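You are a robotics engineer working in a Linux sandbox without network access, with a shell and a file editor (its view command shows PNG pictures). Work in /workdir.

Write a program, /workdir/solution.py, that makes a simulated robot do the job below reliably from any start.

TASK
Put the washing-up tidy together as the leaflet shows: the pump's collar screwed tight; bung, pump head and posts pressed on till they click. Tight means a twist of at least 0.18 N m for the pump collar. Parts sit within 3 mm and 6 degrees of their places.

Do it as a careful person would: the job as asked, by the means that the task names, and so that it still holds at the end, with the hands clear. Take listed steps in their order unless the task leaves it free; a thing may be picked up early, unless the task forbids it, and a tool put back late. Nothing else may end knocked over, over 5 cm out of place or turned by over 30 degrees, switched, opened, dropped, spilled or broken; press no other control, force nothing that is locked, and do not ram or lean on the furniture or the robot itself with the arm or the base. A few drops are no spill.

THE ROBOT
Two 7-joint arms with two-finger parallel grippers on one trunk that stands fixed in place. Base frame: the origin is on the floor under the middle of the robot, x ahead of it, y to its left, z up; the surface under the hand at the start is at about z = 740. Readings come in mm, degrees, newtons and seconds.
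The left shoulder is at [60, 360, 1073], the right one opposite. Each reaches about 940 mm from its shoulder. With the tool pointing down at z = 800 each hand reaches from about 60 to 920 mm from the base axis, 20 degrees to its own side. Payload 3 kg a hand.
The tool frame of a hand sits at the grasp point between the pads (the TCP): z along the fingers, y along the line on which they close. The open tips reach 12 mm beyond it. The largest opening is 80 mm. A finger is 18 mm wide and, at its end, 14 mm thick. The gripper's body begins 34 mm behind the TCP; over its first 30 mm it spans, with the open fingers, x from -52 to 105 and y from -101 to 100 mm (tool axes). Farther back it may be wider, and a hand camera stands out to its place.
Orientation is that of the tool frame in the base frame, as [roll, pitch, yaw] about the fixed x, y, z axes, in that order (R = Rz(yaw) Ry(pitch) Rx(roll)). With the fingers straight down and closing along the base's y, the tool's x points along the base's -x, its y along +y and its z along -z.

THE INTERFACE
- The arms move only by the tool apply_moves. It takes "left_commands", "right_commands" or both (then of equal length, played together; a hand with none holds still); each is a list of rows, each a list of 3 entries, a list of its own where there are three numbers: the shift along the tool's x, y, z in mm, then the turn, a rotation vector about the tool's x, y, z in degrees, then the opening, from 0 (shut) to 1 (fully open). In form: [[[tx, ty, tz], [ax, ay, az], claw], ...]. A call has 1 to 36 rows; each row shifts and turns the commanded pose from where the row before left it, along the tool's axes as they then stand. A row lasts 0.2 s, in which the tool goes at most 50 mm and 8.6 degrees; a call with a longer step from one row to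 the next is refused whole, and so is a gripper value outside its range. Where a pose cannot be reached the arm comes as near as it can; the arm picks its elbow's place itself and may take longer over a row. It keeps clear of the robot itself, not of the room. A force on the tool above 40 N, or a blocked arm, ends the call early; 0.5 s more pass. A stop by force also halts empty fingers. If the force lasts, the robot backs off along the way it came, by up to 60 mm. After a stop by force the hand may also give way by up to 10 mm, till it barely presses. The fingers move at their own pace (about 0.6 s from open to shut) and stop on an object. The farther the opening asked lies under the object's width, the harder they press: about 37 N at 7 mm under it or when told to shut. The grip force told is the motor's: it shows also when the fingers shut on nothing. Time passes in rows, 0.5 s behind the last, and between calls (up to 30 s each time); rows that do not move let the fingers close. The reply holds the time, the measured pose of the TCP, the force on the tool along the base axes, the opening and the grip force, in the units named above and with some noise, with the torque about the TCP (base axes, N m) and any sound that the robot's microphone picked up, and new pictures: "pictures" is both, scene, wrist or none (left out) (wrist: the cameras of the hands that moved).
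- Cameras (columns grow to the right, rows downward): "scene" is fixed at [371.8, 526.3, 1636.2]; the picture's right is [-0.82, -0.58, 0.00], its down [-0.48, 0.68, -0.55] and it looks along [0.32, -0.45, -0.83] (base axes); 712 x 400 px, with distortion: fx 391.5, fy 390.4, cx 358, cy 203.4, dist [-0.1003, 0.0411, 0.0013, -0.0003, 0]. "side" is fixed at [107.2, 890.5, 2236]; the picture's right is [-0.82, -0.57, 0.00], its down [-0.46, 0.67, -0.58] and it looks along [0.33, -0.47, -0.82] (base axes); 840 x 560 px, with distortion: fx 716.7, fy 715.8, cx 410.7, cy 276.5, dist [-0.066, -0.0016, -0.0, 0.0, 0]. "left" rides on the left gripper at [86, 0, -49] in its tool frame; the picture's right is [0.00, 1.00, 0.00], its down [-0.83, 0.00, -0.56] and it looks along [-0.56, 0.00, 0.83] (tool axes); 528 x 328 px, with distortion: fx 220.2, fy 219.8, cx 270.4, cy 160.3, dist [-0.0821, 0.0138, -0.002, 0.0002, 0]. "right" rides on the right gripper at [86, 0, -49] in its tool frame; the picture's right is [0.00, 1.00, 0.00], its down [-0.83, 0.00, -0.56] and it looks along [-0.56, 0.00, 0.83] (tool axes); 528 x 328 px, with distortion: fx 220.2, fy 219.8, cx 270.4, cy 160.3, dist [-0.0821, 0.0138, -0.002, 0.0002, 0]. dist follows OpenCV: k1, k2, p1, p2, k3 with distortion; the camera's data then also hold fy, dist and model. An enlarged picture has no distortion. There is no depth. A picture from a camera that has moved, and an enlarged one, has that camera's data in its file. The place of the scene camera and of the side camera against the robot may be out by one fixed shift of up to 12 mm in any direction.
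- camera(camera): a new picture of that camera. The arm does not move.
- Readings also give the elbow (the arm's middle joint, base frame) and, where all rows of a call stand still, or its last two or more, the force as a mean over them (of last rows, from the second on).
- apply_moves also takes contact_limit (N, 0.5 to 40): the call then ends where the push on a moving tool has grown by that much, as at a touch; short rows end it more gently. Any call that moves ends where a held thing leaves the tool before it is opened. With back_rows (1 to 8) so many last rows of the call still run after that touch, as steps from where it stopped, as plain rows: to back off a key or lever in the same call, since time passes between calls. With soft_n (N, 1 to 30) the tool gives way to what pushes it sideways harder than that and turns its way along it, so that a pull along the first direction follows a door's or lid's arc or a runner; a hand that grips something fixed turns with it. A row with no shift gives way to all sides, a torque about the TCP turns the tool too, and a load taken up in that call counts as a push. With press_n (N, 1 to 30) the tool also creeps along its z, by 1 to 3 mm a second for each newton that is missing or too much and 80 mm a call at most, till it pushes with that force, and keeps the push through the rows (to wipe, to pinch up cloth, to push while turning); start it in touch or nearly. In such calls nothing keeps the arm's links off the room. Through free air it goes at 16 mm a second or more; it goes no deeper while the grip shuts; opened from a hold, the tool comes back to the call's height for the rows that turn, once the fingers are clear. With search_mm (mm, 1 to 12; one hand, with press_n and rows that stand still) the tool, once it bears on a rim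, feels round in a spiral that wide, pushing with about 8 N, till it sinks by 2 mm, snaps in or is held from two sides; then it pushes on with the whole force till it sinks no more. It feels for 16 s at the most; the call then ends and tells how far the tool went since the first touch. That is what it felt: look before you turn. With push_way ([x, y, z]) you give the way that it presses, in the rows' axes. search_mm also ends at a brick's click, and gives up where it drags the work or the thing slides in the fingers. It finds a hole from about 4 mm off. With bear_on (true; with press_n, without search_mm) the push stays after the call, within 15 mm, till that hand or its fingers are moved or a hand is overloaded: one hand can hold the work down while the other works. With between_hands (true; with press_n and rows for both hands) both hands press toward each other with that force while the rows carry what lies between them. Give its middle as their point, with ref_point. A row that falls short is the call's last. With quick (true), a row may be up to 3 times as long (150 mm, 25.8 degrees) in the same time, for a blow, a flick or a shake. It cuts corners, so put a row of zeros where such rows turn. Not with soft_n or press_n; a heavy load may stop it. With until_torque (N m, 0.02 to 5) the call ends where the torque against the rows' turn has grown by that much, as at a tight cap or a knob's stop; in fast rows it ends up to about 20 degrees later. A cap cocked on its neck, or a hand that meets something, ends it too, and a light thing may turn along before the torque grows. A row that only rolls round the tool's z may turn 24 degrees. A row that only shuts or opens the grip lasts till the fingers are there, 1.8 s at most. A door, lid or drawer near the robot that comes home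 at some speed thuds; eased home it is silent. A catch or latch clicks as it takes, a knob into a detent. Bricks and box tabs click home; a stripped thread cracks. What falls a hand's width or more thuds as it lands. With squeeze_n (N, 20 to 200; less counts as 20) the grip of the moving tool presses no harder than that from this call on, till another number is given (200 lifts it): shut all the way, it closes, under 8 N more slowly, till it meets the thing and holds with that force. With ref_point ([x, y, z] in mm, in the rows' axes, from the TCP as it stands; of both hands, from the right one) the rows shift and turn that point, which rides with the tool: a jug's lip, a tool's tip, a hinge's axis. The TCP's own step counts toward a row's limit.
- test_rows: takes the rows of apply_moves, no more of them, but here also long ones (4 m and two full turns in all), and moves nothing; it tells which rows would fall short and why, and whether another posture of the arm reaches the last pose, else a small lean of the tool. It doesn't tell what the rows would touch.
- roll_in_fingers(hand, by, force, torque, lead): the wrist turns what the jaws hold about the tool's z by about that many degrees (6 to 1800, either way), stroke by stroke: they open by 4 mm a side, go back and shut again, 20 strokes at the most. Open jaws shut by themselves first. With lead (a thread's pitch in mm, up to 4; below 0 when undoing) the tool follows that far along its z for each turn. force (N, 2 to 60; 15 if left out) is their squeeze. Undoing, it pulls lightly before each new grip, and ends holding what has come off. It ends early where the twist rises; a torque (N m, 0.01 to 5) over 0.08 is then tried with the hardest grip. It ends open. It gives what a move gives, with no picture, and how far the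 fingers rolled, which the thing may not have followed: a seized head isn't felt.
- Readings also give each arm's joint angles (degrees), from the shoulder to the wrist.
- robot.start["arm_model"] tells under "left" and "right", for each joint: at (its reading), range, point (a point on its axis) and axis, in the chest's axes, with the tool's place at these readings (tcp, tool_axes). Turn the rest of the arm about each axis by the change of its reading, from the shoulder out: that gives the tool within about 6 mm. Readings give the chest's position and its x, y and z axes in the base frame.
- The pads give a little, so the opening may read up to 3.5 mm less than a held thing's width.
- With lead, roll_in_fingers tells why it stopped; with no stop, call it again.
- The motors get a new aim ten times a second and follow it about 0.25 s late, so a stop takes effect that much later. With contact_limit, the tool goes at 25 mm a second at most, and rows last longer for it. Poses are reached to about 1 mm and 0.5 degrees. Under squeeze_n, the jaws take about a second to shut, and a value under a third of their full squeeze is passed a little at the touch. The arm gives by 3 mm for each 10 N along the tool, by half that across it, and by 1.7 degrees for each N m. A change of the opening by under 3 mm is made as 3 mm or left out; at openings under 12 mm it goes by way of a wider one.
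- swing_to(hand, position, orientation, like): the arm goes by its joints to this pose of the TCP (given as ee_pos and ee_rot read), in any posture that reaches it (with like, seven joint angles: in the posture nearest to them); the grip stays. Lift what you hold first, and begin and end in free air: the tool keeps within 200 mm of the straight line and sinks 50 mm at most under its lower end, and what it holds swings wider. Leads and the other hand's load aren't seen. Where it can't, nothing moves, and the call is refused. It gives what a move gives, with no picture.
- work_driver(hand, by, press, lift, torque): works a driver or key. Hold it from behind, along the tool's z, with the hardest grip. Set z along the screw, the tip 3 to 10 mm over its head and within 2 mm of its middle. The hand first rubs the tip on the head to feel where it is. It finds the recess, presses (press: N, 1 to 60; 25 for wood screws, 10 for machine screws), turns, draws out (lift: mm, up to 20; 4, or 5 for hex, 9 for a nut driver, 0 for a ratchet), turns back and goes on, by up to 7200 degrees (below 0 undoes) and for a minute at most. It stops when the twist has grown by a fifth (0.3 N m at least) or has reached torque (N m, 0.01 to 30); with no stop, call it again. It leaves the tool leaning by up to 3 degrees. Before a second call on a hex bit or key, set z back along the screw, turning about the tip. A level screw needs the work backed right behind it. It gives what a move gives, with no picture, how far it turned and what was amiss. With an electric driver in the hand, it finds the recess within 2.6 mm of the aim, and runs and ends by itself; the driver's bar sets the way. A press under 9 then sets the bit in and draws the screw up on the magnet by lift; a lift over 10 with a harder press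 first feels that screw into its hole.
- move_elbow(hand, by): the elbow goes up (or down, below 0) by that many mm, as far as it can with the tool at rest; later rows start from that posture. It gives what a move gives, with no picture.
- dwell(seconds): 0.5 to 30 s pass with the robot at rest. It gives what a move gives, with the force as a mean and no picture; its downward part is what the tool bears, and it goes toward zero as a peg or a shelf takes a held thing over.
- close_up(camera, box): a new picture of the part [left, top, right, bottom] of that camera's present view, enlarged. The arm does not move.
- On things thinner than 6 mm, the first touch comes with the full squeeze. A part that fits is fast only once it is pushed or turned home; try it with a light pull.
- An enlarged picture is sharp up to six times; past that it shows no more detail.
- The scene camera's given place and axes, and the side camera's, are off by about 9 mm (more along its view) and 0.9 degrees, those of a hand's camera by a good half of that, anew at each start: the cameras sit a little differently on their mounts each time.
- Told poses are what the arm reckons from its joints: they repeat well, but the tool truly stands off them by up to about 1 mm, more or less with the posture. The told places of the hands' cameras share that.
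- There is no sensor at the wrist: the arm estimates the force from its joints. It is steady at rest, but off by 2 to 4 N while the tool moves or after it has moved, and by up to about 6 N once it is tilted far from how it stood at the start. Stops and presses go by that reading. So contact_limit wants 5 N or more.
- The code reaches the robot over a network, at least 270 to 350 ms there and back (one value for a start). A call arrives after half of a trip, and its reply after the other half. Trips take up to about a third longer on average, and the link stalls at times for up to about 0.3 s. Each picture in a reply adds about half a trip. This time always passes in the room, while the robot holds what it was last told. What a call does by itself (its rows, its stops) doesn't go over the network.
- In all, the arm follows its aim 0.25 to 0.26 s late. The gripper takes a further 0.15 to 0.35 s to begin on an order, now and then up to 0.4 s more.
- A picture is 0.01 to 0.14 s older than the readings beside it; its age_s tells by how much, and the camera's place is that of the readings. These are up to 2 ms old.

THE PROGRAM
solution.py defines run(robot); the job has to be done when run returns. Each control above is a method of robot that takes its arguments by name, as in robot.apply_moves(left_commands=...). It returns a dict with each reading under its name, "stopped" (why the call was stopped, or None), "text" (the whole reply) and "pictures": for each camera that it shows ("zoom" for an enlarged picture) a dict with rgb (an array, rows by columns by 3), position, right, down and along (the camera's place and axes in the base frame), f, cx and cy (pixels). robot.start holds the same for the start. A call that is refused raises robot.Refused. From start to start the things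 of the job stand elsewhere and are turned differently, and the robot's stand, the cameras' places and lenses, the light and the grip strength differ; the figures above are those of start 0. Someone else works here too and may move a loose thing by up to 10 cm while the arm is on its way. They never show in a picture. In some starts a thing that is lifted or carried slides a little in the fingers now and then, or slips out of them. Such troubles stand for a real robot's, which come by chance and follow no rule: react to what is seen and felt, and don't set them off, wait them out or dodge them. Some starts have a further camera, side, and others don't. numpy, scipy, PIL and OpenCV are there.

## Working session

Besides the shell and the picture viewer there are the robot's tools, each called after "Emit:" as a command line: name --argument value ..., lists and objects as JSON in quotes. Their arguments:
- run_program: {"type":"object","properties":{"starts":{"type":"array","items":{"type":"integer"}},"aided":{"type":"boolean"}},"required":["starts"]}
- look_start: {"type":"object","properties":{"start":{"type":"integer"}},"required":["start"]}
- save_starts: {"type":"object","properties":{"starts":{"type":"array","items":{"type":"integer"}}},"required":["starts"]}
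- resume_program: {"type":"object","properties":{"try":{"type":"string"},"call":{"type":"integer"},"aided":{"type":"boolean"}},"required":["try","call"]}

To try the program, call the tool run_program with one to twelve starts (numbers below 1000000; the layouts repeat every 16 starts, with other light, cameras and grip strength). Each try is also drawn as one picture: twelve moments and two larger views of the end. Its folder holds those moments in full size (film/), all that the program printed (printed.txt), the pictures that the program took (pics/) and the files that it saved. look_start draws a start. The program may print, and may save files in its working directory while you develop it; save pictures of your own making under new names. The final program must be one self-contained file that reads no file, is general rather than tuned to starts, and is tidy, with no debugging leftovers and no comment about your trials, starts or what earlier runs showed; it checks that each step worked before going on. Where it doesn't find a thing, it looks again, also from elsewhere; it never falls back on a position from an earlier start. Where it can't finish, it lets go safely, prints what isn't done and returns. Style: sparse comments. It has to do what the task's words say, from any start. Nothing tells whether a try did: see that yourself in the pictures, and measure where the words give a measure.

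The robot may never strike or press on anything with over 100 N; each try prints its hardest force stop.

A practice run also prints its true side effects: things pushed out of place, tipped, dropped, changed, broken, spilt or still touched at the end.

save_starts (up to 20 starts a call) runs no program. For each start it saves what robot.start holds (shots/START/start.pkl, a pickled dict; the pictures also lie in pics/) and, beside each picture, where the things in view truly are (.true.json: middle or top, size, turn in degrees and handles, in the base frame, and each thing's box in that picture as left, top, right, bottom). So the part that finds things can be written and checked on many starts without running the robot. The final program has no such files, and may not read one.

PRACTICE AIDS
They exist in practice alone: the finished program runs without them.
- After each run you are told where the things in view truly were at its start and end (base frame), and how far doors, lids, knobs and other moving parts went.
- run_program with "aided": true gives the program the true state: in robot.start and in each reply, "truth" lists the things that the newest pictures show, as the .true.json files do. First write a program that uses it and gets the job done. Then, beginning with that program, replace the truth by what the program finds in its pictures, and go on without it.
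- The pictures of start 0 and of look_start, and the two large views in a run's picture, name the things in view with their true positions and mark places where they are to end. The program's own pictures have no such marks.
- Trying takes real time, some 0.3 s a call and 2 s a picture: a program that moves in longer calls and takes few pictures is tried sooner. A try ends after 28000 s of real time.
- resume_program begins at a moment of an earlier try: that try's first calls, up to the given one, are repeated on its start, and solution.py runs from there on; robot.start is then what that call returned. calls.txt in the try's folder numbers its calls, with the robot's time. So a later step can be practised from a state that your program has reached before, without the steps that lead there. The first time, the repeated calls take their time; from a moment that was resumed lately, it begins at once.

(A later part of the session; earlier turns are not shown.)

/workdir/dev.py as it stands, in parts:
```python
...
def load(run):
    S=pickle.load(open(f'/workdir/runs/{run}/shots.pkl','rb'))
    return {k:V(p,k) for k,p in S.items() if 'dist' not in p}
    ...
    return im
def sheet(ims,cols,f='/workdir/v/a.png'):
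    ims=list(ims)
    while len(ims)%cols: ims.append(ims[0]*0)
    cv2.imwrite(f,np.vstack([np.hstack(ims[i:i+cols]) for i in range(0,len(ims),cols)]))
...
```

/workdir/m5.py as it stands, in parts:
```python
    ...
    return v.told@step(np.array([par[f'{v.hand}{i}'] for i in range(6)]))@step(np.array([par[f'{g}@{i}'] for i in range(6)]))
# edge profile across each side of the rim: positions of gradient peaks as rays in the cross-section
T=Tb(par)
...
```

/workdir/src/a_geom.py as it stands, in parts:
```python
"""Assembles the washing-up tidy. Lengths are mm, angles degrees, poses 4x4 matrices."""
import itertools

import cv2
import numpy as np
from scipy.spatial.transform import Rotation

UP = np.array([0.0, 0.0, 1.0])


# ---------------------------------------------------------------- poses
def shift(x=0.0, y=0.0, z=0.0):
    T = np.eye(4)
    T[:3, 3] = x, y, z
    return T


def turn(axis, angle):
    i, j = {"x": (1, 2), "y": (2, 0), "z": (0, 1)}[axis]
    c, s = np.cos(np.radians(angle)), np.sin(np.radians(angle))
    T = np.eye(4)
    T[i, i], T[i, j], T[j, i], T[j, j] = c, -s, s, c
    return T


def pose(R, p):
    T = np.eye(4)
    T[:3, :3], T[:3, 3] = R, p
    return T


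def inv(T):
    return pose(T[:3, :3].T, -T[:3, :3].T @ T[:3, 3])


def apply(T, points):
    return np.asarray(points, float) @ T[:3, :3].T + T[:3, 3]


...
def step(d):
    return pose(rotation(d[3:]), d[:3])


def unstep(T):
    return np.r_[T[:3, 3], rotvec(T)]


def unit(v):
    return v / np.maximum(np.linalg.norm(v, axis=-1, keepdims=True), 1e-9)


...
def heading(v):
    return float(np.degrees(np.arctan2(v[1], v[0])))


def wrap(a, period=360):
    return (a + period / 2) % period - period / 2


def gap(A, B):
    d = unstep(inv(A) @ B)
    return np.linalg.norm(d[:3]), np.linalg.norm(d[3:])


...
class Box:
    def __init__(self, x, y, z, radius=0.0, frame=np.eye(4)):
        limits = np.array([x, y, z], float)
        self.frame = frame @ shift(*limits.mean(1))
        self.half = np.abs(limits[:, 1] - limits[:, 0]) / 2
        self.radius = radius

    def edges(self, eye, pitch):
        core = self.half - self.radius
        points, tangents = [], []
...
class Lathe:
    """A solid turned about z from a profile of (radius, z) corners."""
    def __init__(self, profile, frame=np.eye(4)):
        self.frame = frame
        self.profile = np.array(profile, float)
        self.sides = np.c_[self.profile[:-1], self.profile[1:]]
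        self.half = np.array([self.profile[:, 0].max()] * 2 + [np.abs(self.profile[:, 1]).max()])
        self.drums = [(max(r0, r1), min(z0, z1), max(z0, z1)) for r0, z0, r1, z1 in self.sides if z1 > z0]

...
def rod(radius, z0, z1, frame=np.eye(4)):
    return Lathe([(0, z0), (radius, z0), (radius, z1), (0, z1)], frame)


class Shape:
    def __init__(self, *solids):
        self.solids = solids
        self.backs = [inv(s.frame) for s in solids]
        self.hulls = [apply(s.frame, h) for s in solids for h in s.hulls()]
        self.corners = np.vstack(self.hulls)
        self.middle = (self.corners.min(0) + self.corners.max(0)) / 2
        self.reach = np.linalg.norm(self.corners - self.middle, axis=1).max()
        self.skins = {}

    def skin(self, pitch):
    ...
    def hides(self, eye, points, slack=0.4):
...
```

```bash
cd /workdir; cat > src/b_models.py <<'E'


# ---------------------------------------------------------------- the kit and the hand

def walls(x, y, thick, z, frame=np.eye(4)):
    return ([Box((-x, x), (s * (y - thick), s * y), z, frame=frame) for s in (1, -1)]
            + [Box((s * (x - thick), s * x), (-y, y), z, frame=frame) for s in (1, -1)])


def socket(x, y, top):
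    return Lathe([(9.05, FLOOR), (9.05, top), (5.55, top), (4.33, top - 1.3), (4.33, FLOOR)], shift(x, y))


def channel(x, side):
    at = shift(x, ROW)
    cheeks = [Box((s * 2.72, s * 5.55), (side * 25.9, side * 35.3), (FLOOR, 36.9), frame=at) for s in (1, -1)]
    return cheeks + [Box((-5.55, 5.55), (side * 32.5, side * 35.3), (FLOOR, 36.9), frame=at)]


def tray(x, y, *fixtures):
    return Shape(Box((-x, x), (-y, y), (0, 5)), *walls(x, y, 3, (4, 8.5)), *fixtures)


FLOOR, ROW, WELL, SLOT, RING, BOSS = 12.7, -12.3, -90.1, 25.7, 90.3, (107.8, 43.1)

BASE = Shape(
    Box((-130, 130), (-60, 60), (0, FLOOR), 1.5), *walls(132.3, 60.5, 2.7, (FLOOR - 1, 18)),
    *walls(32.25, 32.25, 2.65, (FLOOR, 34.8), shift(WELL, ROW)),
    *[solid for x in (-SLOT, SLOT) for side in (1, -1) for solid in channel(x, side)],
    socket(-BOSS[0], BOSS[1], 26.4), socket(*BOSS, 26.4), socket(0, ROW, 20.2),
    Lathe([(30.8, FLOOR), (30.8, 23.3), (27.3, 23.3), (27.3, FLOOR)], shift(RING, ROW)))
FLASK = Shape(
    Box((-28, 28), (-28, 28), (0, 83), 4.6), Lathe([(13.2, 83), (13.2, 96), (9.4, 96), (9.4, 83)]),
    *[Box((-18.5, 18.5), (27.95, 28.1), (33.5, 65.3), frame=turn("z", a)) for a in (0, 90, 180, 270)])
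BUNG = Shape(Lathe([(0, 0), (3, 0), (4, 1), (4, 7), (9, 7), (9, 10), (7, 10), (7, 24.8), (6, 26), (0, 26)]))
TUBE = Shape(Lathe([(0, 0), (2.9, 0), (2.9, 45.5), (7.8, 53), (7.8, 82), (13.5, 82), (13.5, 85), (7.3, 85), (7.3, 104),
                    (6.4, 105), (4, 105), (4, 119), (3, 120), (0, 120)]))
COLLAR = Shape(Lathe([(14.5, 15), (14.5, 0), (18, 0), (18, 16.8), (16.8, 18), (7.8, 18), (7.8, 15), (14.5, 15)]))
HEAD = Shape(
    Lathe([(0, 13), (4.3, 13), (4.3, 0), (9, 0), (9, 16), (13, 16), (13, 26.2), (11.4, 28), (0, 28)]),
    rod(3.5, 10, 29, shift(z=22) @ turn("x", 90)), rod(3.5, 1, 10, shift(0, -29, 22) @ turn("x", 125)))
CUP = Shape(Lathe([(0, 0), (26, 0), (26, 78), (23, 78), (23, 3), (0, 3)]))
DIVIDER = Shape(Box((-6, 6), (-31, 31), (52, 64), 4), Box((-2, 2), (-31, 31), (0, 53)))
POST = Shape(Lathe([(0, 0), (3, 0), (4, 1.2), (4, 13), (6.5, 13), (6.5, 150), (4, 150), (4, 161.8), (3, 163), (0, 163)]))
BAR = Shape(Box((-118, 118), (-9, 9), (0, 12)),
            *[Lathe([(4.8, 12.02), (4.8, -0.02)], shift(s * 108)) for s in (1, -1)])
PUMP_TRAY = tray(105, 115, Lathe([(12.4, 5), (12.4, 91), (8.5, 91), (8.5, 5)], shift(50, 76)),
                 Lathe([(7.5, 5), (7.5, 13), (4.5, 13), (4.5, 5)], shift(69, -28)), rod(3.8, 5, 15, shift(5, -38)))
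RAIL_TRAY = tray(127.5, 125, *[rod(8.5, 5, 19, shift(x, 95)) for x in (30, 85)],
                 *[Box((x - 5.5, x + 5.5), (y - 5, y + 5), (5, 17)) for x in (-40, 40) for y in (-45, 15)],
                 *[Box((x - 4, x + 4), (-115, -85), (5, 12)) for x in (-62, 62)])
LEAFLET = Shape(Box((-210, 210), (0, 3), (0, 297), frame=shift(0, -96, 1) @ turn("x", -27)))

DOWN = turn("y", 180)
MOUNT = shift(86, 0, -49) @ turn("y", -34.2) @ turn("z", 90)
PALM = Shape(Box((-23, 23), (-103, 103), (-112, -34), 5), Box((-53, -22), (-16, 16), (-84, -42)),
             Box((75, 114), (-16, 16), (-89, -47)), Box((20, 80), (-9, 9), (-104, -68)),
             rod(46, -260, -105), Box((-22, 22), (-92, 92), (-170, -112)))


@functools.lru_cache(None)
def fingers(opening):
    y = opening / 2
    return Shape(*[Box((-half, half), (s * (y + inner), s * (y + outer)), z) for s in (1, -1)
                   for half, inner, outer, z in ((9.3, 0, 14.5, (-9, 12.3)), (10, 9, 20, (-17, -8)),
                                                 (10.5, 13, 25, (-26, -16)), (11, 10, 28, (-36, -25)))])
E
cat > src/c_vision.py <<'E'


# ---------------------------------------------------------------- fitting shapes to pictures

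class View:
    """An enlarged picture of a hand's camera, with what was in front of the scene when it was taken."""
    BINS = 8

    def __init__(self, picture, lens, screens):
        u, _, vt = np.linalg.svd(np.c_[picture["right"], picture["down"], picture["along"]])
        self.told, self.lens, self.screens = pose(u @ vt, picture["position"]), lens, screens
        self.f, self.centre = picture["f"], np.array([picture["cx"], picture["cy"]]) - 0.5
        self.rgb = np.ascontiguousarray(picture["rgb"], np.uint8)
        self.size = np.array(self.rgb.shape[1::-1])
        self.maps = {}

    @property
    def camera(self):
        return self.told @ step(self.lens.offset)

    @functools.cached_property
    def image(self):
        return cv2.GaussianBlur(self.rgb.astype(np.float32), (0, 0), 0.7)

    @functools.cached_property
    def edge_distance(self):
        """For each direction, the distance to the nearest edge that runs that way."""
        smooth = cv2.GaussianBlur(self.image, (0, 0), 0.7)
        gx, gy = cv2.Sobel(smooth, -1, 1, 0) / 8, cv2.Sobel(smooth, -1, 0, 1) / 8
        a, b, c = (gx * gx).mean(2), (gx * gy).mean(2), (gy * gy).mean(2)
        way = 0.5 * np.arctan2(2 * b, a - c)
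        strength = np.sqrt(np.hypot(a - c, 2 * b)) * np.sqrt(110 / (smooth.mean(2) + 20))
        low = max(1.0, 2.5 * np.percentile(strength, 35))
        dx, dy = (np.int16(50 * strength * g(way)) for g in (np.cos, np.sin))
        edge = cv2.Canny(dx, dy, 50 * low, 90 * low, L2gradient=True) > 0
        bins = way * self.BINS / np.pi
        return np.stack([cv2.distanceTransform(np.uint8(~(edge & (np.abs(wrap(bins - k, self.BINS)) < 1))),
                                               cv2.DIST_L2, 3) for k in range(self.BINS)]).astype(np.float16)

    def support(self, blur):
        """How much nearer to an edge each pixel is than its neighbours are on the whole."""
        if blur not in self.maps:
            near = np.exp(-0.5 * np.minimum(self.edge_distance.astype(np.float32) / blur, 5) ** 2)
            span = (int(8 * blur) + 9,) * 2
            self.maps[blur] = np.stack([m - 0.7 * cv2.blur(m, span) for m in near]).astype(np.float16)
        return self.maps[blur]

    def project(self, points, camera=None):
        q = apply(inv(self.camera if camera is None else camera), points)
        return q[..., :2] / np.maximum(q[..., 2:], 1e-3) * self.f + self.centre

    def inside(self, uv, margin=4):
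        return ((uv >= margin) & (uv < self.size - 1 - margin)).all(-1)

    def hidden(self, points, others=()):
        eye, out = self.camera[:3, 3], np.zeros(len(points), bool)
        rays = unit(points - eye)
        for shape, T in [*self.screens, *others]:
            to = apply(T, shape.middle) - eye
            near = np.flatnonzero(~out & (to @ to - np.maximum(rays @ to, 0) ** 2 < shape.reach ** 2))
            if len(near):
                out[near] = shape.hides(apply(inv(T), eye), apply(inv(T), points[near]), 1.0)
        return out

    def outline(self, shape, T, others, count):
        """The edges of a shape that should show: world points, pixels and normals in the picture."""
        eye = apply(inv(T), self.camera[:3, 3])
        pitch = max(3 * np.linalg.norm(eye - shape.middle) / self.f, shape.length / count)
        points, tangents = shape.edges(eye, pitch)
        points, tangents = apply(T, points), tangents @ T[:3, :3].T
        uv = self.project(points)
        keep = np.flatnonzero(self.inside(uv))
        keep = keep[~self.hidden(points[keep], others)]
        along = unit(self.project(points[keep] + 0.1 * tangents[keep]) - uv[keep])
        return points[keep], uv[keep], np.c_[-along[:, 1], along[:, 0]]

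    def bin(self, normals):
        return np.round(np.arctan2(normals[:, 1], normals[:, 0]) * self.BINS / np.pi).astype(int) % self.BINS

    def flow(self, points, frame):
        """Pixels per mm and per degree as the points move with a frame: points by 2 by 6."""
        uv = self.project(points)
        local = apply(inv(frame), points)
        return np.stack([self.project(apply(frame @ nudge, local)) - uv for nudge in NUDGES], -1) / 1e-3

    def nearest_edge(self, uv, normals, span):
        """Offsets along the normals to the best edge within the span, and how clear each is."""
        offsets = np.arange(-span - 1.5, span + 1.6, 0.5)
        along, profile = np.c_[-normals[:, 1], normals[:, 0]], 0
        for side in (-1.5, -0.5, 0.5, 1.5):
            at = np.float32(uv[:, None] + offsets[:, None] * normals[:, None] + side * along[:, None])
            profile = profile + cv2.remap(self.image, at, None, cv2.INTER_CUBIC, borderMode=cv2.BORDER_REPLICATE) / 4
        slope = np.linalg.norm(profile[:, 2:] - profile[:, :-2], axis=2)
        before, peak, after, offsets = slope[:, :-2], slope[:, 1:-1], slope[:, 2:], offsets[2:-2]
        worth = ((peak >= after) & (peak > before)) * peak / (peak + 8) * np.exp(-0.5 * (offsets / (0.6 * span)) ** 2)
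        best = np.arange(len(uv)), worth.argmax(1)
        a, b, c = before[best], peak[best], after[best]
        clear = (worth[best] > 0) * np.clip((b - 2) / 8, 0, 1)
        return (offsets[best[1]] + 0.25 * (a - c) / np.minimum(a - 2 * b + c, -1e-6)) * (clear > 0), clear

    def match(self, shape, T, others=()):
        """The share of the shape's edges that the picture bears out, and how many points were checked."""
        _, uv, normals = self.outline(shape, T, others, 400)
        u, v = np.round(uv).astype(int).T
        near = self.edge_distance[self.bin(normals), v, u] < 1.5
        return (near.mean() if len(near) else 0.0), len(near)


NUDGES = [step(d) for d in 1e-3 * np.eye(6)]
SAMPLES = np.random.default_rng(0).uniform(-1, 1, (4000, 6))
SAMPLES[0] = 0


def hunt(views, shape, T, frame, doubt, others):
    """Coarse to fine search for the pose whose outline lies on edges; doubt is the range along and about the frame."""
    doubt = np.array(doubt, float)
    held, reach, total = inv(frame) @ T, doubt.copy(), np.zeros(6)
    for count in (3000, 1000, 600, 400, 400, 400):
        here = frame @ step(total)
        tries = SAMPLES[:count] * reach
        score, blurs = -0.02 * (((total + tries) / doubt) ** 2).sum(1), []
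        for view in views:
            points, uv, normals = view.outline(shape, here @ held, others, 170)
            if len(uv) < 8:
                continue
            flow = view.flow(points, here)
            travel = np.sqrt(((flow * reach) ** 2).sum((1, 2)).mean())
            blurs.append(1.2 * 2 ** int(np.clip(np.log2(travel / 5), 0, 3)))
            moved = (uv + 0.5).astype(np.float32) + np.float32(tries @ flow.reshape(-1, 6).T).reshape(count, -1, 2)
            u, v = np.moveaxis(np.clip(moved.astype(int), 0, view.size - 1), -1, 0)
            score += view.support(blurs[-1])[view.bin(normals), v, u].sum(1, np.float32) / (len(uv) + 30)
        total += tries[score.argmax()]
        reach *= 0.45
        if count < 1000 and max(blurs, default=0) < 1.3:
            break
    return frame @ step(total) @ held


def polish(views, shape, T, frame, prior, sigma, others=(), lenses=(), spans=(3, 2, 2)):
    """Least squares on the edges, drawn toward a prior pose by sigma; the given lenses' offsets are fitted too."""
    held = inv(frame) @ prior
    weights = np.concatenate([sigma] + [lens.SIGMA for lens in lenses]) ** -2.0
    for span in spans:
        here = T @ inv(held)
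        H = np.diag(weights)
        g = -weights * np.concatenate([unstep(inv(frame) @ here)] + [lens.offset for lens in lenses])
        for view in views:
            points, uv, normals = view.outline(shape, T, others, 900)
            if len(uv) < 8:
                continue
            offsets, clear = view.nearest_edge(uv, normals, span)
            J = np.zeros((len(uv), len(g)))
            J[:, :6] = np.einsum("nij,ni->nj", view.flow(points, here), normals)
            if view.lens in lenses:
                k = 6 + 6 * lenses.index(view.lens)
                J[:, k:k + 6] = -np.einsum("nij,ni->nj", view.flow(points, view.camera), normals)
            scale = max(0.6, span / 3.5)
            w = clear / (1 + (offsets / scale) ** 2) ** 2 / scale ** 2 * min(0.3, 60 / len(uv))
            H += J.T @ (J * w[:, None])
            g += J.T @ (w * offsets)
        change = np.linalg.solve(H, g)
        T = here @ step(change[:6]) @ held
        for k, lens in enumerate(lenses):
            lens.offset = lens.offset + change[6 + 6 * k:12 + 6 * k]
    return T


def fit(views, shape, T, doubt, others=(), frame=None):
    """The pose near T that fits the views best, and the share of its edges that each view bears out."""
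    if frame is None:
        frame = shift(*apply(T, shape.middle))
    found = polish(views, shape, hunt(views, shape, T, frame, doubt, others), frame, T, np.array(doubt) / 2, others)
    return found, [view.match(shape, found, others) for view in views]


class Lens:
    """What is learnt about a hand's camera: how it sits off its told place, and how the table looks in it."""
    SIGMA = np.array([4, 4, 4, 0.5, 0.5, 0.5])

    def __init__(self):
        self.offset = np.zeros(6)
        self.wood = None
E
python3 - <<'E'
s=open('src/a_geom.py').read()
s=s.replace("import itertools\n","import functools\nimport itertools\n")
s=s.replace("""        self.radius = radius

    def edges""","""        self.radius = radius
        self.length = 8 * self.half.sum()

    def edges""")
s=s.replace("""        self.drums = [""","""        self.length = 2 * np.pi * self.profile[:, 0].sum() + 2 * np.abs(np.diff(self.profile[:, 1])).sum()
        self.drums = [""")
s=s.replace("""        self.skins = {}
""","""        self.length = sum(s.length for s in solids)
        self.skins = {}
""")
open('src/a_geom.py','w').write(s)
E
cat > lib.py <<'E'
import glob,pickle,json,time,os
os.environ['OMP_NUM_THREADS']='1'
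exec(compile(''.join(open(f).read() for f in sorted(glob.glob('/workdir/src/[a-z]_*.py'))),'/workdir/v/all.py','exec'))
open('/workdir/v/all.py','w').write(''.join(open(f).read() for f in sorted(glob.glob('/workdir/src/[a-z]_*.py'))))
np.set_printoptions(suppress=True,precision=2,linewidth=200)
SH={'tidy base':BASE,'square soap flask':FLASK,'pump tube':TUBE,'sponge divider':DIVIDER,'brush holder':CUP,'bamboo bar':BAR,'pump collar':COLLAR,'pump head':HEAD,'drain bung':BUNG,'rail post':POST,'pump insert':PUMP_TRAY,'rail insert':RAIL_TRAY,'tidy leaflet':LEAFLET}
def overlay(v,items,sc=1,col=(255,0,255),name='',others=()):
    im=cv2.resize(v.rgb[:,:,::-1],None,fx=sc,fy=sc,interpolation=cv2.INTER_CUBIC)
    for sh,T in items:
        _,uv,_=v.outline(sh,T,others,1500)
        for u in np.round((uv+.5)*sc-.5).astype(int): im[u[1]:u[1]+1+(sc>1.6),u[0]:u[0]+1+(sc>1.6)]=col
    im=im[::-1,::-1].copy(); cv2.putText(im,name,(3,14),0,.5,(0,255,255),1)
    return im
def sheet(ims,cols,f='/workdir/v/a.png'):
    ims=list(ims)
    while len(ims)%cols: ims.append(ims[0]*0)
    cv2.imwrite(f,np.vstack([np.hstack(ims[i:i+cols]) for i in range(0,len(ims),cols)]))
def load(run):
    S=pickle.load(open(f'/workdir/runs/{run}/shots.pkl','rb')); L={h:Lens() for h in('left','right')}; V={}; tr={}
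    for k,p in S.items():
        if 'dist' in p: continue
        V[k]=View(p,L[p['hand']],[(fingers(round(p['ws'][p['hand']])-1),p['tool'])] if 'ws' in p else [])
        for t in p.get('truth') or []: tr[(t['name'],tuple(np.round(np.array(t['centre'])/20)))]=t
    return V,L,[t for t in tr.values() if t['name'] in SH]
def truepose(t,tilt=None):
    sh=SH[t['name']]; T=turn('z',t['yaw']); mid=sh.middle.copy()
    if t['name']=='pump head': mid=np.array([0,-13,14])
    if t['name']=='tidy leaflet': mid=np.array([0,0,133])
    if tilt is not None: T=T@tilt
    return shift(*(np.array(t['centre'])-T[:3,:3]@mid))@T
E
cat > t1.py <<'E'
from lib import *
for run in sorted(glob.glob('runs/010*')):
    V,L,tr=load(run[5:]); t0=time.time()
    b=truepose([t for t in tr if t['name']=='tidy base'][0]); b[2,3]=740
    vs={k:v for k,v in V.items() if v.match(BASE,b)[1]>100}
    out=[]
    for k,v in vs.items():
        T,m=fit([v],BASE,b,[12,12,8,.5,.5,2]); out.append((k,np.round(T[:3,3]-b[:3,3],1),round(m[0][0],2)))
    print(run,round(time.time()-t0,1)); print(*out[:7],sep='\n') if run[-1] in '23' else print([o[2] for o in out])
v=V['left1_2']; sheet([np.uint8(255*(V[k].edge_distance.min(0)==0))[::-1,::-1] for k in ['left1','left1_2','left1_3','right1','right1_2','right1_3']],3)
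E
python3 t1.py
```

```text
runs/010_start32 4.9
('left0', array([ 0.5,  6.7, -6.6]), np.float64(0.65))
('left0_2', array([ 1.4,  6.1, -8.2]), np.float64(0.58))
('left1', array([-1.1,  2. , -3.9]), np.float64(0.7))
('left1_2', array([-1.8,  0.8, -3.6]), np.float64(0.58))
('left1_3', array([-1.1,  0.9, -6.1]), np.float64(0.6))
('left2', array([ 1.9,  3.5, -4.5]), np.float64(0.54))
('left2_0', array([ 4.1,  5.8, -5.5]), np.float64(0.59))
runs/010_start33 4.1
('left0', array([  4.6, -11.6,   3.9]), np.float64(0.72))
('left0_2', array([  6.6, -13.9,   2. ]), np.float64(0.79))
('left1', array([ 4.4, -9. , -1. ]), np.float64(0.81))
('left1_2', array([ 7.9, -9.2, -3.9]), np.float64(0.78))
('left1_3', array([ 8. , -9.7, -4.3]), np.float64(0.79))
('left2', array([  3.1, -10.9,  -0.4]), np.float64(0.74))
('left2_0', array([  3.4, -11.6,  -1.5]), np.float64(0.78))
runs/010_start34 4.2
[np.float64(0.66), np.float64(0.73), np.float64(0.75), np.float64(0.74), np.float64(0.8), np.float64(0.69), np.float64(0.76), np.float64(0.78), np.float64(0.69), np.float64(0.74), np.float64(0.77), np.float64(0.72), np.float64(0.75), np.float64(0.72), np.float64(0.74)]
runs/010_start35 4.4
[np.float64(0.71), np.float64(0.79), np.float64(0.69), np.float64(0.78), np.float64(0.79), np.float64(0.73), np.float64(0.71), np.float64(0.78), np.float64(0.81), np.float64(0.81), np.float64(0.79), np.float64(0.81), np.float64(0.83), np.float64(0.75), np.float64(0.77)]
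runs/010_start36 4.9
[np.float64(0.81), np.float64(0.75), np.float64(0.76), np.float64(0.82), np.float64(0.77), np.float64(0.8), np.float64(0.72), np.float64(0.83), np.float64(0.85), np.float64(0.78), np.float64(0.8), np.float64(0.86), np.float64(0.79), np.float64(0.85), np.float64(0.76), np.float64(0.75)]
runs/010_start37 4.5
[np.float64(0.62), np.float64(0.65), np.float64(0.62), np.float64(0.57), np.float64(0.59), np.float64(0.65), np.float64(0.68), np.float64(0.56), np.float64(0.59), np.float64(0.58), np.float64(0.62), np.float64(0.66), np.float64(0.6), np.float64(0.66), np.float64(0.57)]
runs/010_start38 4.0
[np.float64(0.7), np.float64(0.68), np.float64(0.7), np.float64(0.7), np.float64(0.71), np.float64(0.81), np.float64(0.84), np.float64(0.75), np.float64(0.76), np.float64(0.72), np.float64(0.76), np.float64(0.69), np.float64(0.69)]
runs/010_start39 5.0
[np.float64(0.71), np.float64(0.83), np.float64(0.8), np.float64(0.83), np.float64(0.74), np.float64(0.82), np.float64(0.82), np.float64(0.81), np.float64(0.79), np.float64(0.79), np.float64(0.64), np.float64(0.73), np.float64(0.7), np.float64(0.63), np.float64(0.75), np.float64(0.67), np.float64(0.72), np.float64(0.74), np.float64(0.72)]
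```

View /workdir/v/a.png

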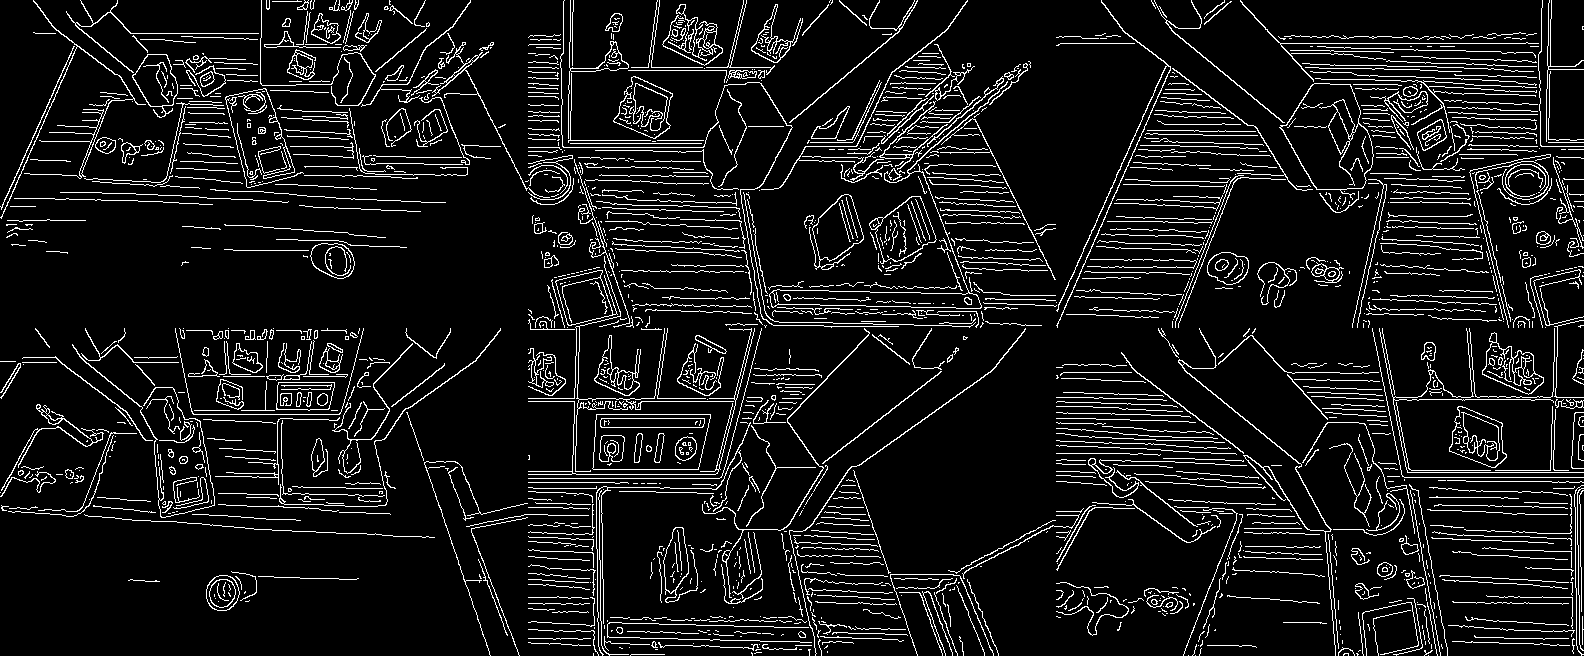

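```bash
cd /workdir; cat >> src/c_vision.py <<'E'


def calibrate(views, T, doubt):
    """Fits the base and the offsets of the cameras that saw it; returns the base's pose."""
    seen = []
    for view in views:
        own, ((share, count),) = fit([view], BASE, T, doubt)
        if share > 0.42 and count > 60:
            points, uv, _ = view.outline(BASE, own, (), 100)
            seen.append((view, apply(inv(own), points), uv))
    if not seen:
        return None
    views, lenses = [s[0] for s in seen], list({id(s[0].lens): s[0].lens for s in seen}.values())
    frame, prior, sigma = shift(*T[:2, 3], TABLE), flat(T), np.array([20, 20, 0.5, 0.1, 0.1, 5])

    def placed(x):
        for k, lens in enumerate(lenses):
            lens.offset = x[6 + 6 * k:12 + 6 * k]
        return frame @ step(x[:6]) @ inv(frame) @ prior

    def misfit(x):
        B = placed(x)
        errors = [(view.project(apply(B, local)) - uv).ravel() * 2 / len(uv) ** 0.5 for view, local, uv in seen]
        return np.concatenate(errors + [x / np.concatenate([sigma] + [lens.SIGMA for lens in lenses])])

    T = placed(least_squares(misfit, np.zeros(6 + 6 * len(lenses)), loss="soft_l1", max_nfev=15).x)
    return polish(views, BASE, T, frame, prior, sigma, lenses=lenses)
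E
python3 - <<'E'
s=open('src/a_geom.py').read()
s=s.replace("from scipy.spatial","from scipy.optimize import least_squares\nfrom scipy.spatial")
s=s.replace("UP = np.array([0.0, 0.0, 1.0])\n","UP = np.array([0.0, 0.0, 1.0])\nTABLE = 740.0\n")
s=s.replace("def gap(A, B):",'''def flat(T):
    return shift(*T[:2, 3], TABLE) @ turn("z", heading(T[:, 0]))


def gap(A, B):''')
open('src/a_geom.py','w').write(s)
E
cat > t2.py <<'E'
from lib import *
import sys
ims=[]
for run in sorted(glob.glob('runs/010*')):
    V,L,tr=load(run[5:]); t0=time.time()
    b=truepose([t for t in tr if t['name']=='tidy base'][0]); b[2,3]=740
    vs=[v for k,v in V.items() if v.match(BASE,b)[1]>100]
    T=calibrate(vs,b,[14,14,8,.5,.5,2]); d=T[:3,3]-b[:3,3]
    print(run,round(time.time()-t0,1),d,L['left'].offset,L['right'].offset)
    items=[]
    for t in tr:
        sh=SH[t['name']]; best=None
        for tilt in ([turn('x',96.5),turn('x',-96.5),turn('y',96.5),turn('y',-96.5)] if t['tilt']>80 else [None]):
            P=shift(*d)@truepose(t,tilt); vv=[v for v in V.values() if v.match(sh,P)[1]>12][:12]
            F,m=fit(vv,sh,P,[3,3,3]+([4,4,4] if sh is BAR else [.5,.5,2])); q=np.mean([a for a,n in m])
            if best is None or q>best[0]: best=(q,F,P,tilt)
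        items.append((t['name'],best[1])); print('   %s %.2f'%(t['name'][-7:],best[0]),np.round(unstep(inv(best[2])@best[1]),1)[[0,1,2,5]] if run[-1] in '35' else '',end=';')
    print()
    pickle.dump(({h:L[h].offset for h in L},items),open(run+'/labels.pkl','wb'))
    if run[-1] in '35': ims+=[overlay(V[k],[(SH[n],T) for n,T in items],name=k) for k in('left2_3','left2_1','right2_3')]
sheet(ims,3)
E
python3 t2.py
```

```text
runs/010_start32 5.4 [ 2.88  2.3  -0.2 ] [  3.66   1.86 -11.91  -0.05  -0.22   0.  ] [-3.78  0.42 -1.64 -0.22  0.1   0.53]
   dy base 0.68 ;   p flask 0.80 ;   mp tube 0.52 ;   divider 0.76 ;   divider 0.76 ;    holder 0.91 ;   boo bar 0.80 ;    collar 0.86 ;   mp head 0.67 ;   in bung 0.68 ;   il post 0.68 ;   il post 0.68 ;    insert 0.68 ;    insert 0.64 ;
runs/010_start33 5.1 [-2.93 -0.79  0.09] [ 5.84 -1.   -1.07  0.52  0.42  0.35] [-5.79 -3.53 -4.95  0.05  0.44  0.54]
   dy base 0.71 [-0.3 -0.2  0.  -0.4];   p flask 0.75 [-0.5  0.5 -0.  -0.4];   mp tube 0.52 [-1.8  0.6  0.3  0. ];   divider 0.80 [ 1.5 -1.3  0.7  0.1];   divider 0.78 [ 1.9 -0.7  0.5 -0.2];    holder 0.90 [ 2.1 -1.1  2.   0. ];   boo bar 0.75 [ 0.4 -3.7  1.8  0.5];    collar 0.85 [-2.1  0.8 -1.   0. ];   mp head 0.68 [-0.7 -1.4 -0.3 -0.2];   in bung 0.74 [ 1.2 -0.7  1.5  0. ];   il post 0.53 [ 1.5 -0.5 -0.3  0. ];   il post 0.65 [ 1.4 -0.7 -1.3  0. ];    insert 0.68 [-3.  -1.4 -2.7 -0.7];    insert 0.54 [ 2.  -0.1  0.5 -0.1];   leaflet 0.82 [-0.4  0.4  2.1 -0.3];
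runs/010_start34 5.1 [0.85 0.38 0.07] [ 2.19  0.55 -6.04  0.22 -0.15  0.01] [-2.36 -1.97  0.44  0.19 -0.09  0.46]
   dy base 0.72 ;   p flask 0.80 ;   mp tube 0.46 ;   divider 0.76 ;   divider 0.78 ;    holder 0.90 ;   boo bar 0.88 ;    collar 0.85 ;   mp head 0.64 ;   in bung 0.56 ;   il post 0.67 ;   il post 0.62 ;    insert 0.68 ;   leaflet 0.79 ;    insert 0.60 ;
runs/010_start35 5.1 [-4.95  1.12  0.1 ] [  0.16  -7.08 -11.94   0.17  -0.07  -0.16] [-0.2  -1.24  5.51  0.16  0.67 -0.13]
   dy base 0.72 [-0.2  0.4 -0.3 -0.3];   p flask 0.75 [-2.1  1.   0.3  0.4];   mp tube 0.37 [-1.6  1.5  0.   0. ];   divider 0.66 [ 1.9 -0.3 -0.5  0.6];   divider 0.72 [ 1.7 -0.2  1.4  0.1];    holder 0.93 [ 1.8  1.1  1.4 -0. ];   boo bar 0.73 [ 0.1 -1.6  0.3 -0.1];    collar 0.90 [-1.9  1.3 -0.2  0. ];   mp head 0.78 [ 0.  -1.9 -0.1  0.4];   in bung 0.65 [-0.2  1.1  1.2  0. ];   il post 0.73 [ 1.5  0.6 -1.6 -0. ];   il post 0.52 [ 2.2  1.4 -0.7  0. ];    insert 0.73 [-2.4  0.3  0.2 -1. ];    insert 0.63 [1.7 0.3 0.9 0.7];   leaflet 0.87 [0.9 1.4 3.6 0.1];
runs/010_start36 5.2 [ 0.67 -0.65  0.34] [-0.86 -2.18 -0.91  0.19  0.11 -0.37] [ 0.74 -6.03 -2.77 -0.02 -0.33  0.39]
   dy base 0.69 ;   p flask 0.79 ;   mp tube 0.45 ;   divider 0.68 ;   divider 0.62 ;    holder 0.87 ;   boo bar 0.83 ;    collar 0.94 ;   mp head 0.73 ;   in bung 0.55 ;   il post 0.56 ;   il post 0.60 ;    insert 0.68 ;    insert 0.58 ;   leaflet 0.86 ;
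runs/010_start37 4.9 [ 1.89  1.29 -0.14] [ -0.21  -2.15 -11.66  -0.11  -0.03   0.55] [ 0.17  1.58 -5.58 -0.03 -0.01  0.43]
   dy base 0.66 ;   p flask 0.76 ;   mp tube 0.54 ;   divider 0.78 ;   divider 0.75 ;    holder 0.88 ;   boo bar 0.82 ;    collar 0.83 ;   mp head 0.73 ;   in bung 0.74 ;   il post 0.67 ;   il post 0.65 ;    insert 0.68 ;    insert 0.62 ;   leaflet 0.93 ;
runs/010_start38 4.7 [-5.5  -0.25  0.14] [ 4.89  2.77 -5.27  0.18 -0.08 -0.14] [-4.88 -5.8   2.06 -0.14 -0.4   0.55]
   dy base 0.71 ;   p flask 0.74 ;   mp tube 0.37 ;   divider 0.71 ;   divider 0.73 ;    holder 0.85 ;   boo bar 0.83 ;    collar 0.85 ;   mp head 0.65 ;   in bung 0.53 ;   il post 0.68 ;   il post 0.58 ;    insert 0.64 ;    insert 0.60 ;
runs/010_start39 6.0 [-1.55 -1.33  0.29] [-1.77 -3.36 -2.81 -0.14 -0.08  0.31] [ 1.78 -0.74 -0.86 -0.52 -0.21  0.1 ]
   dy base 0.73 ;   p flask 0.77 ;   mp tube 0.43 ;   divider 0.81 ;   divider 0.67 ;    holder 0.89 ;   boo bar 0.85 ;    collar 0.83 ;   mp head 0.60 ;   in bung 0.49 ;   il post 0.66 ;   il post 0.74 ;    insert 0.71 ;    insert 0.64 ;   leaflet 0.82 ;
```

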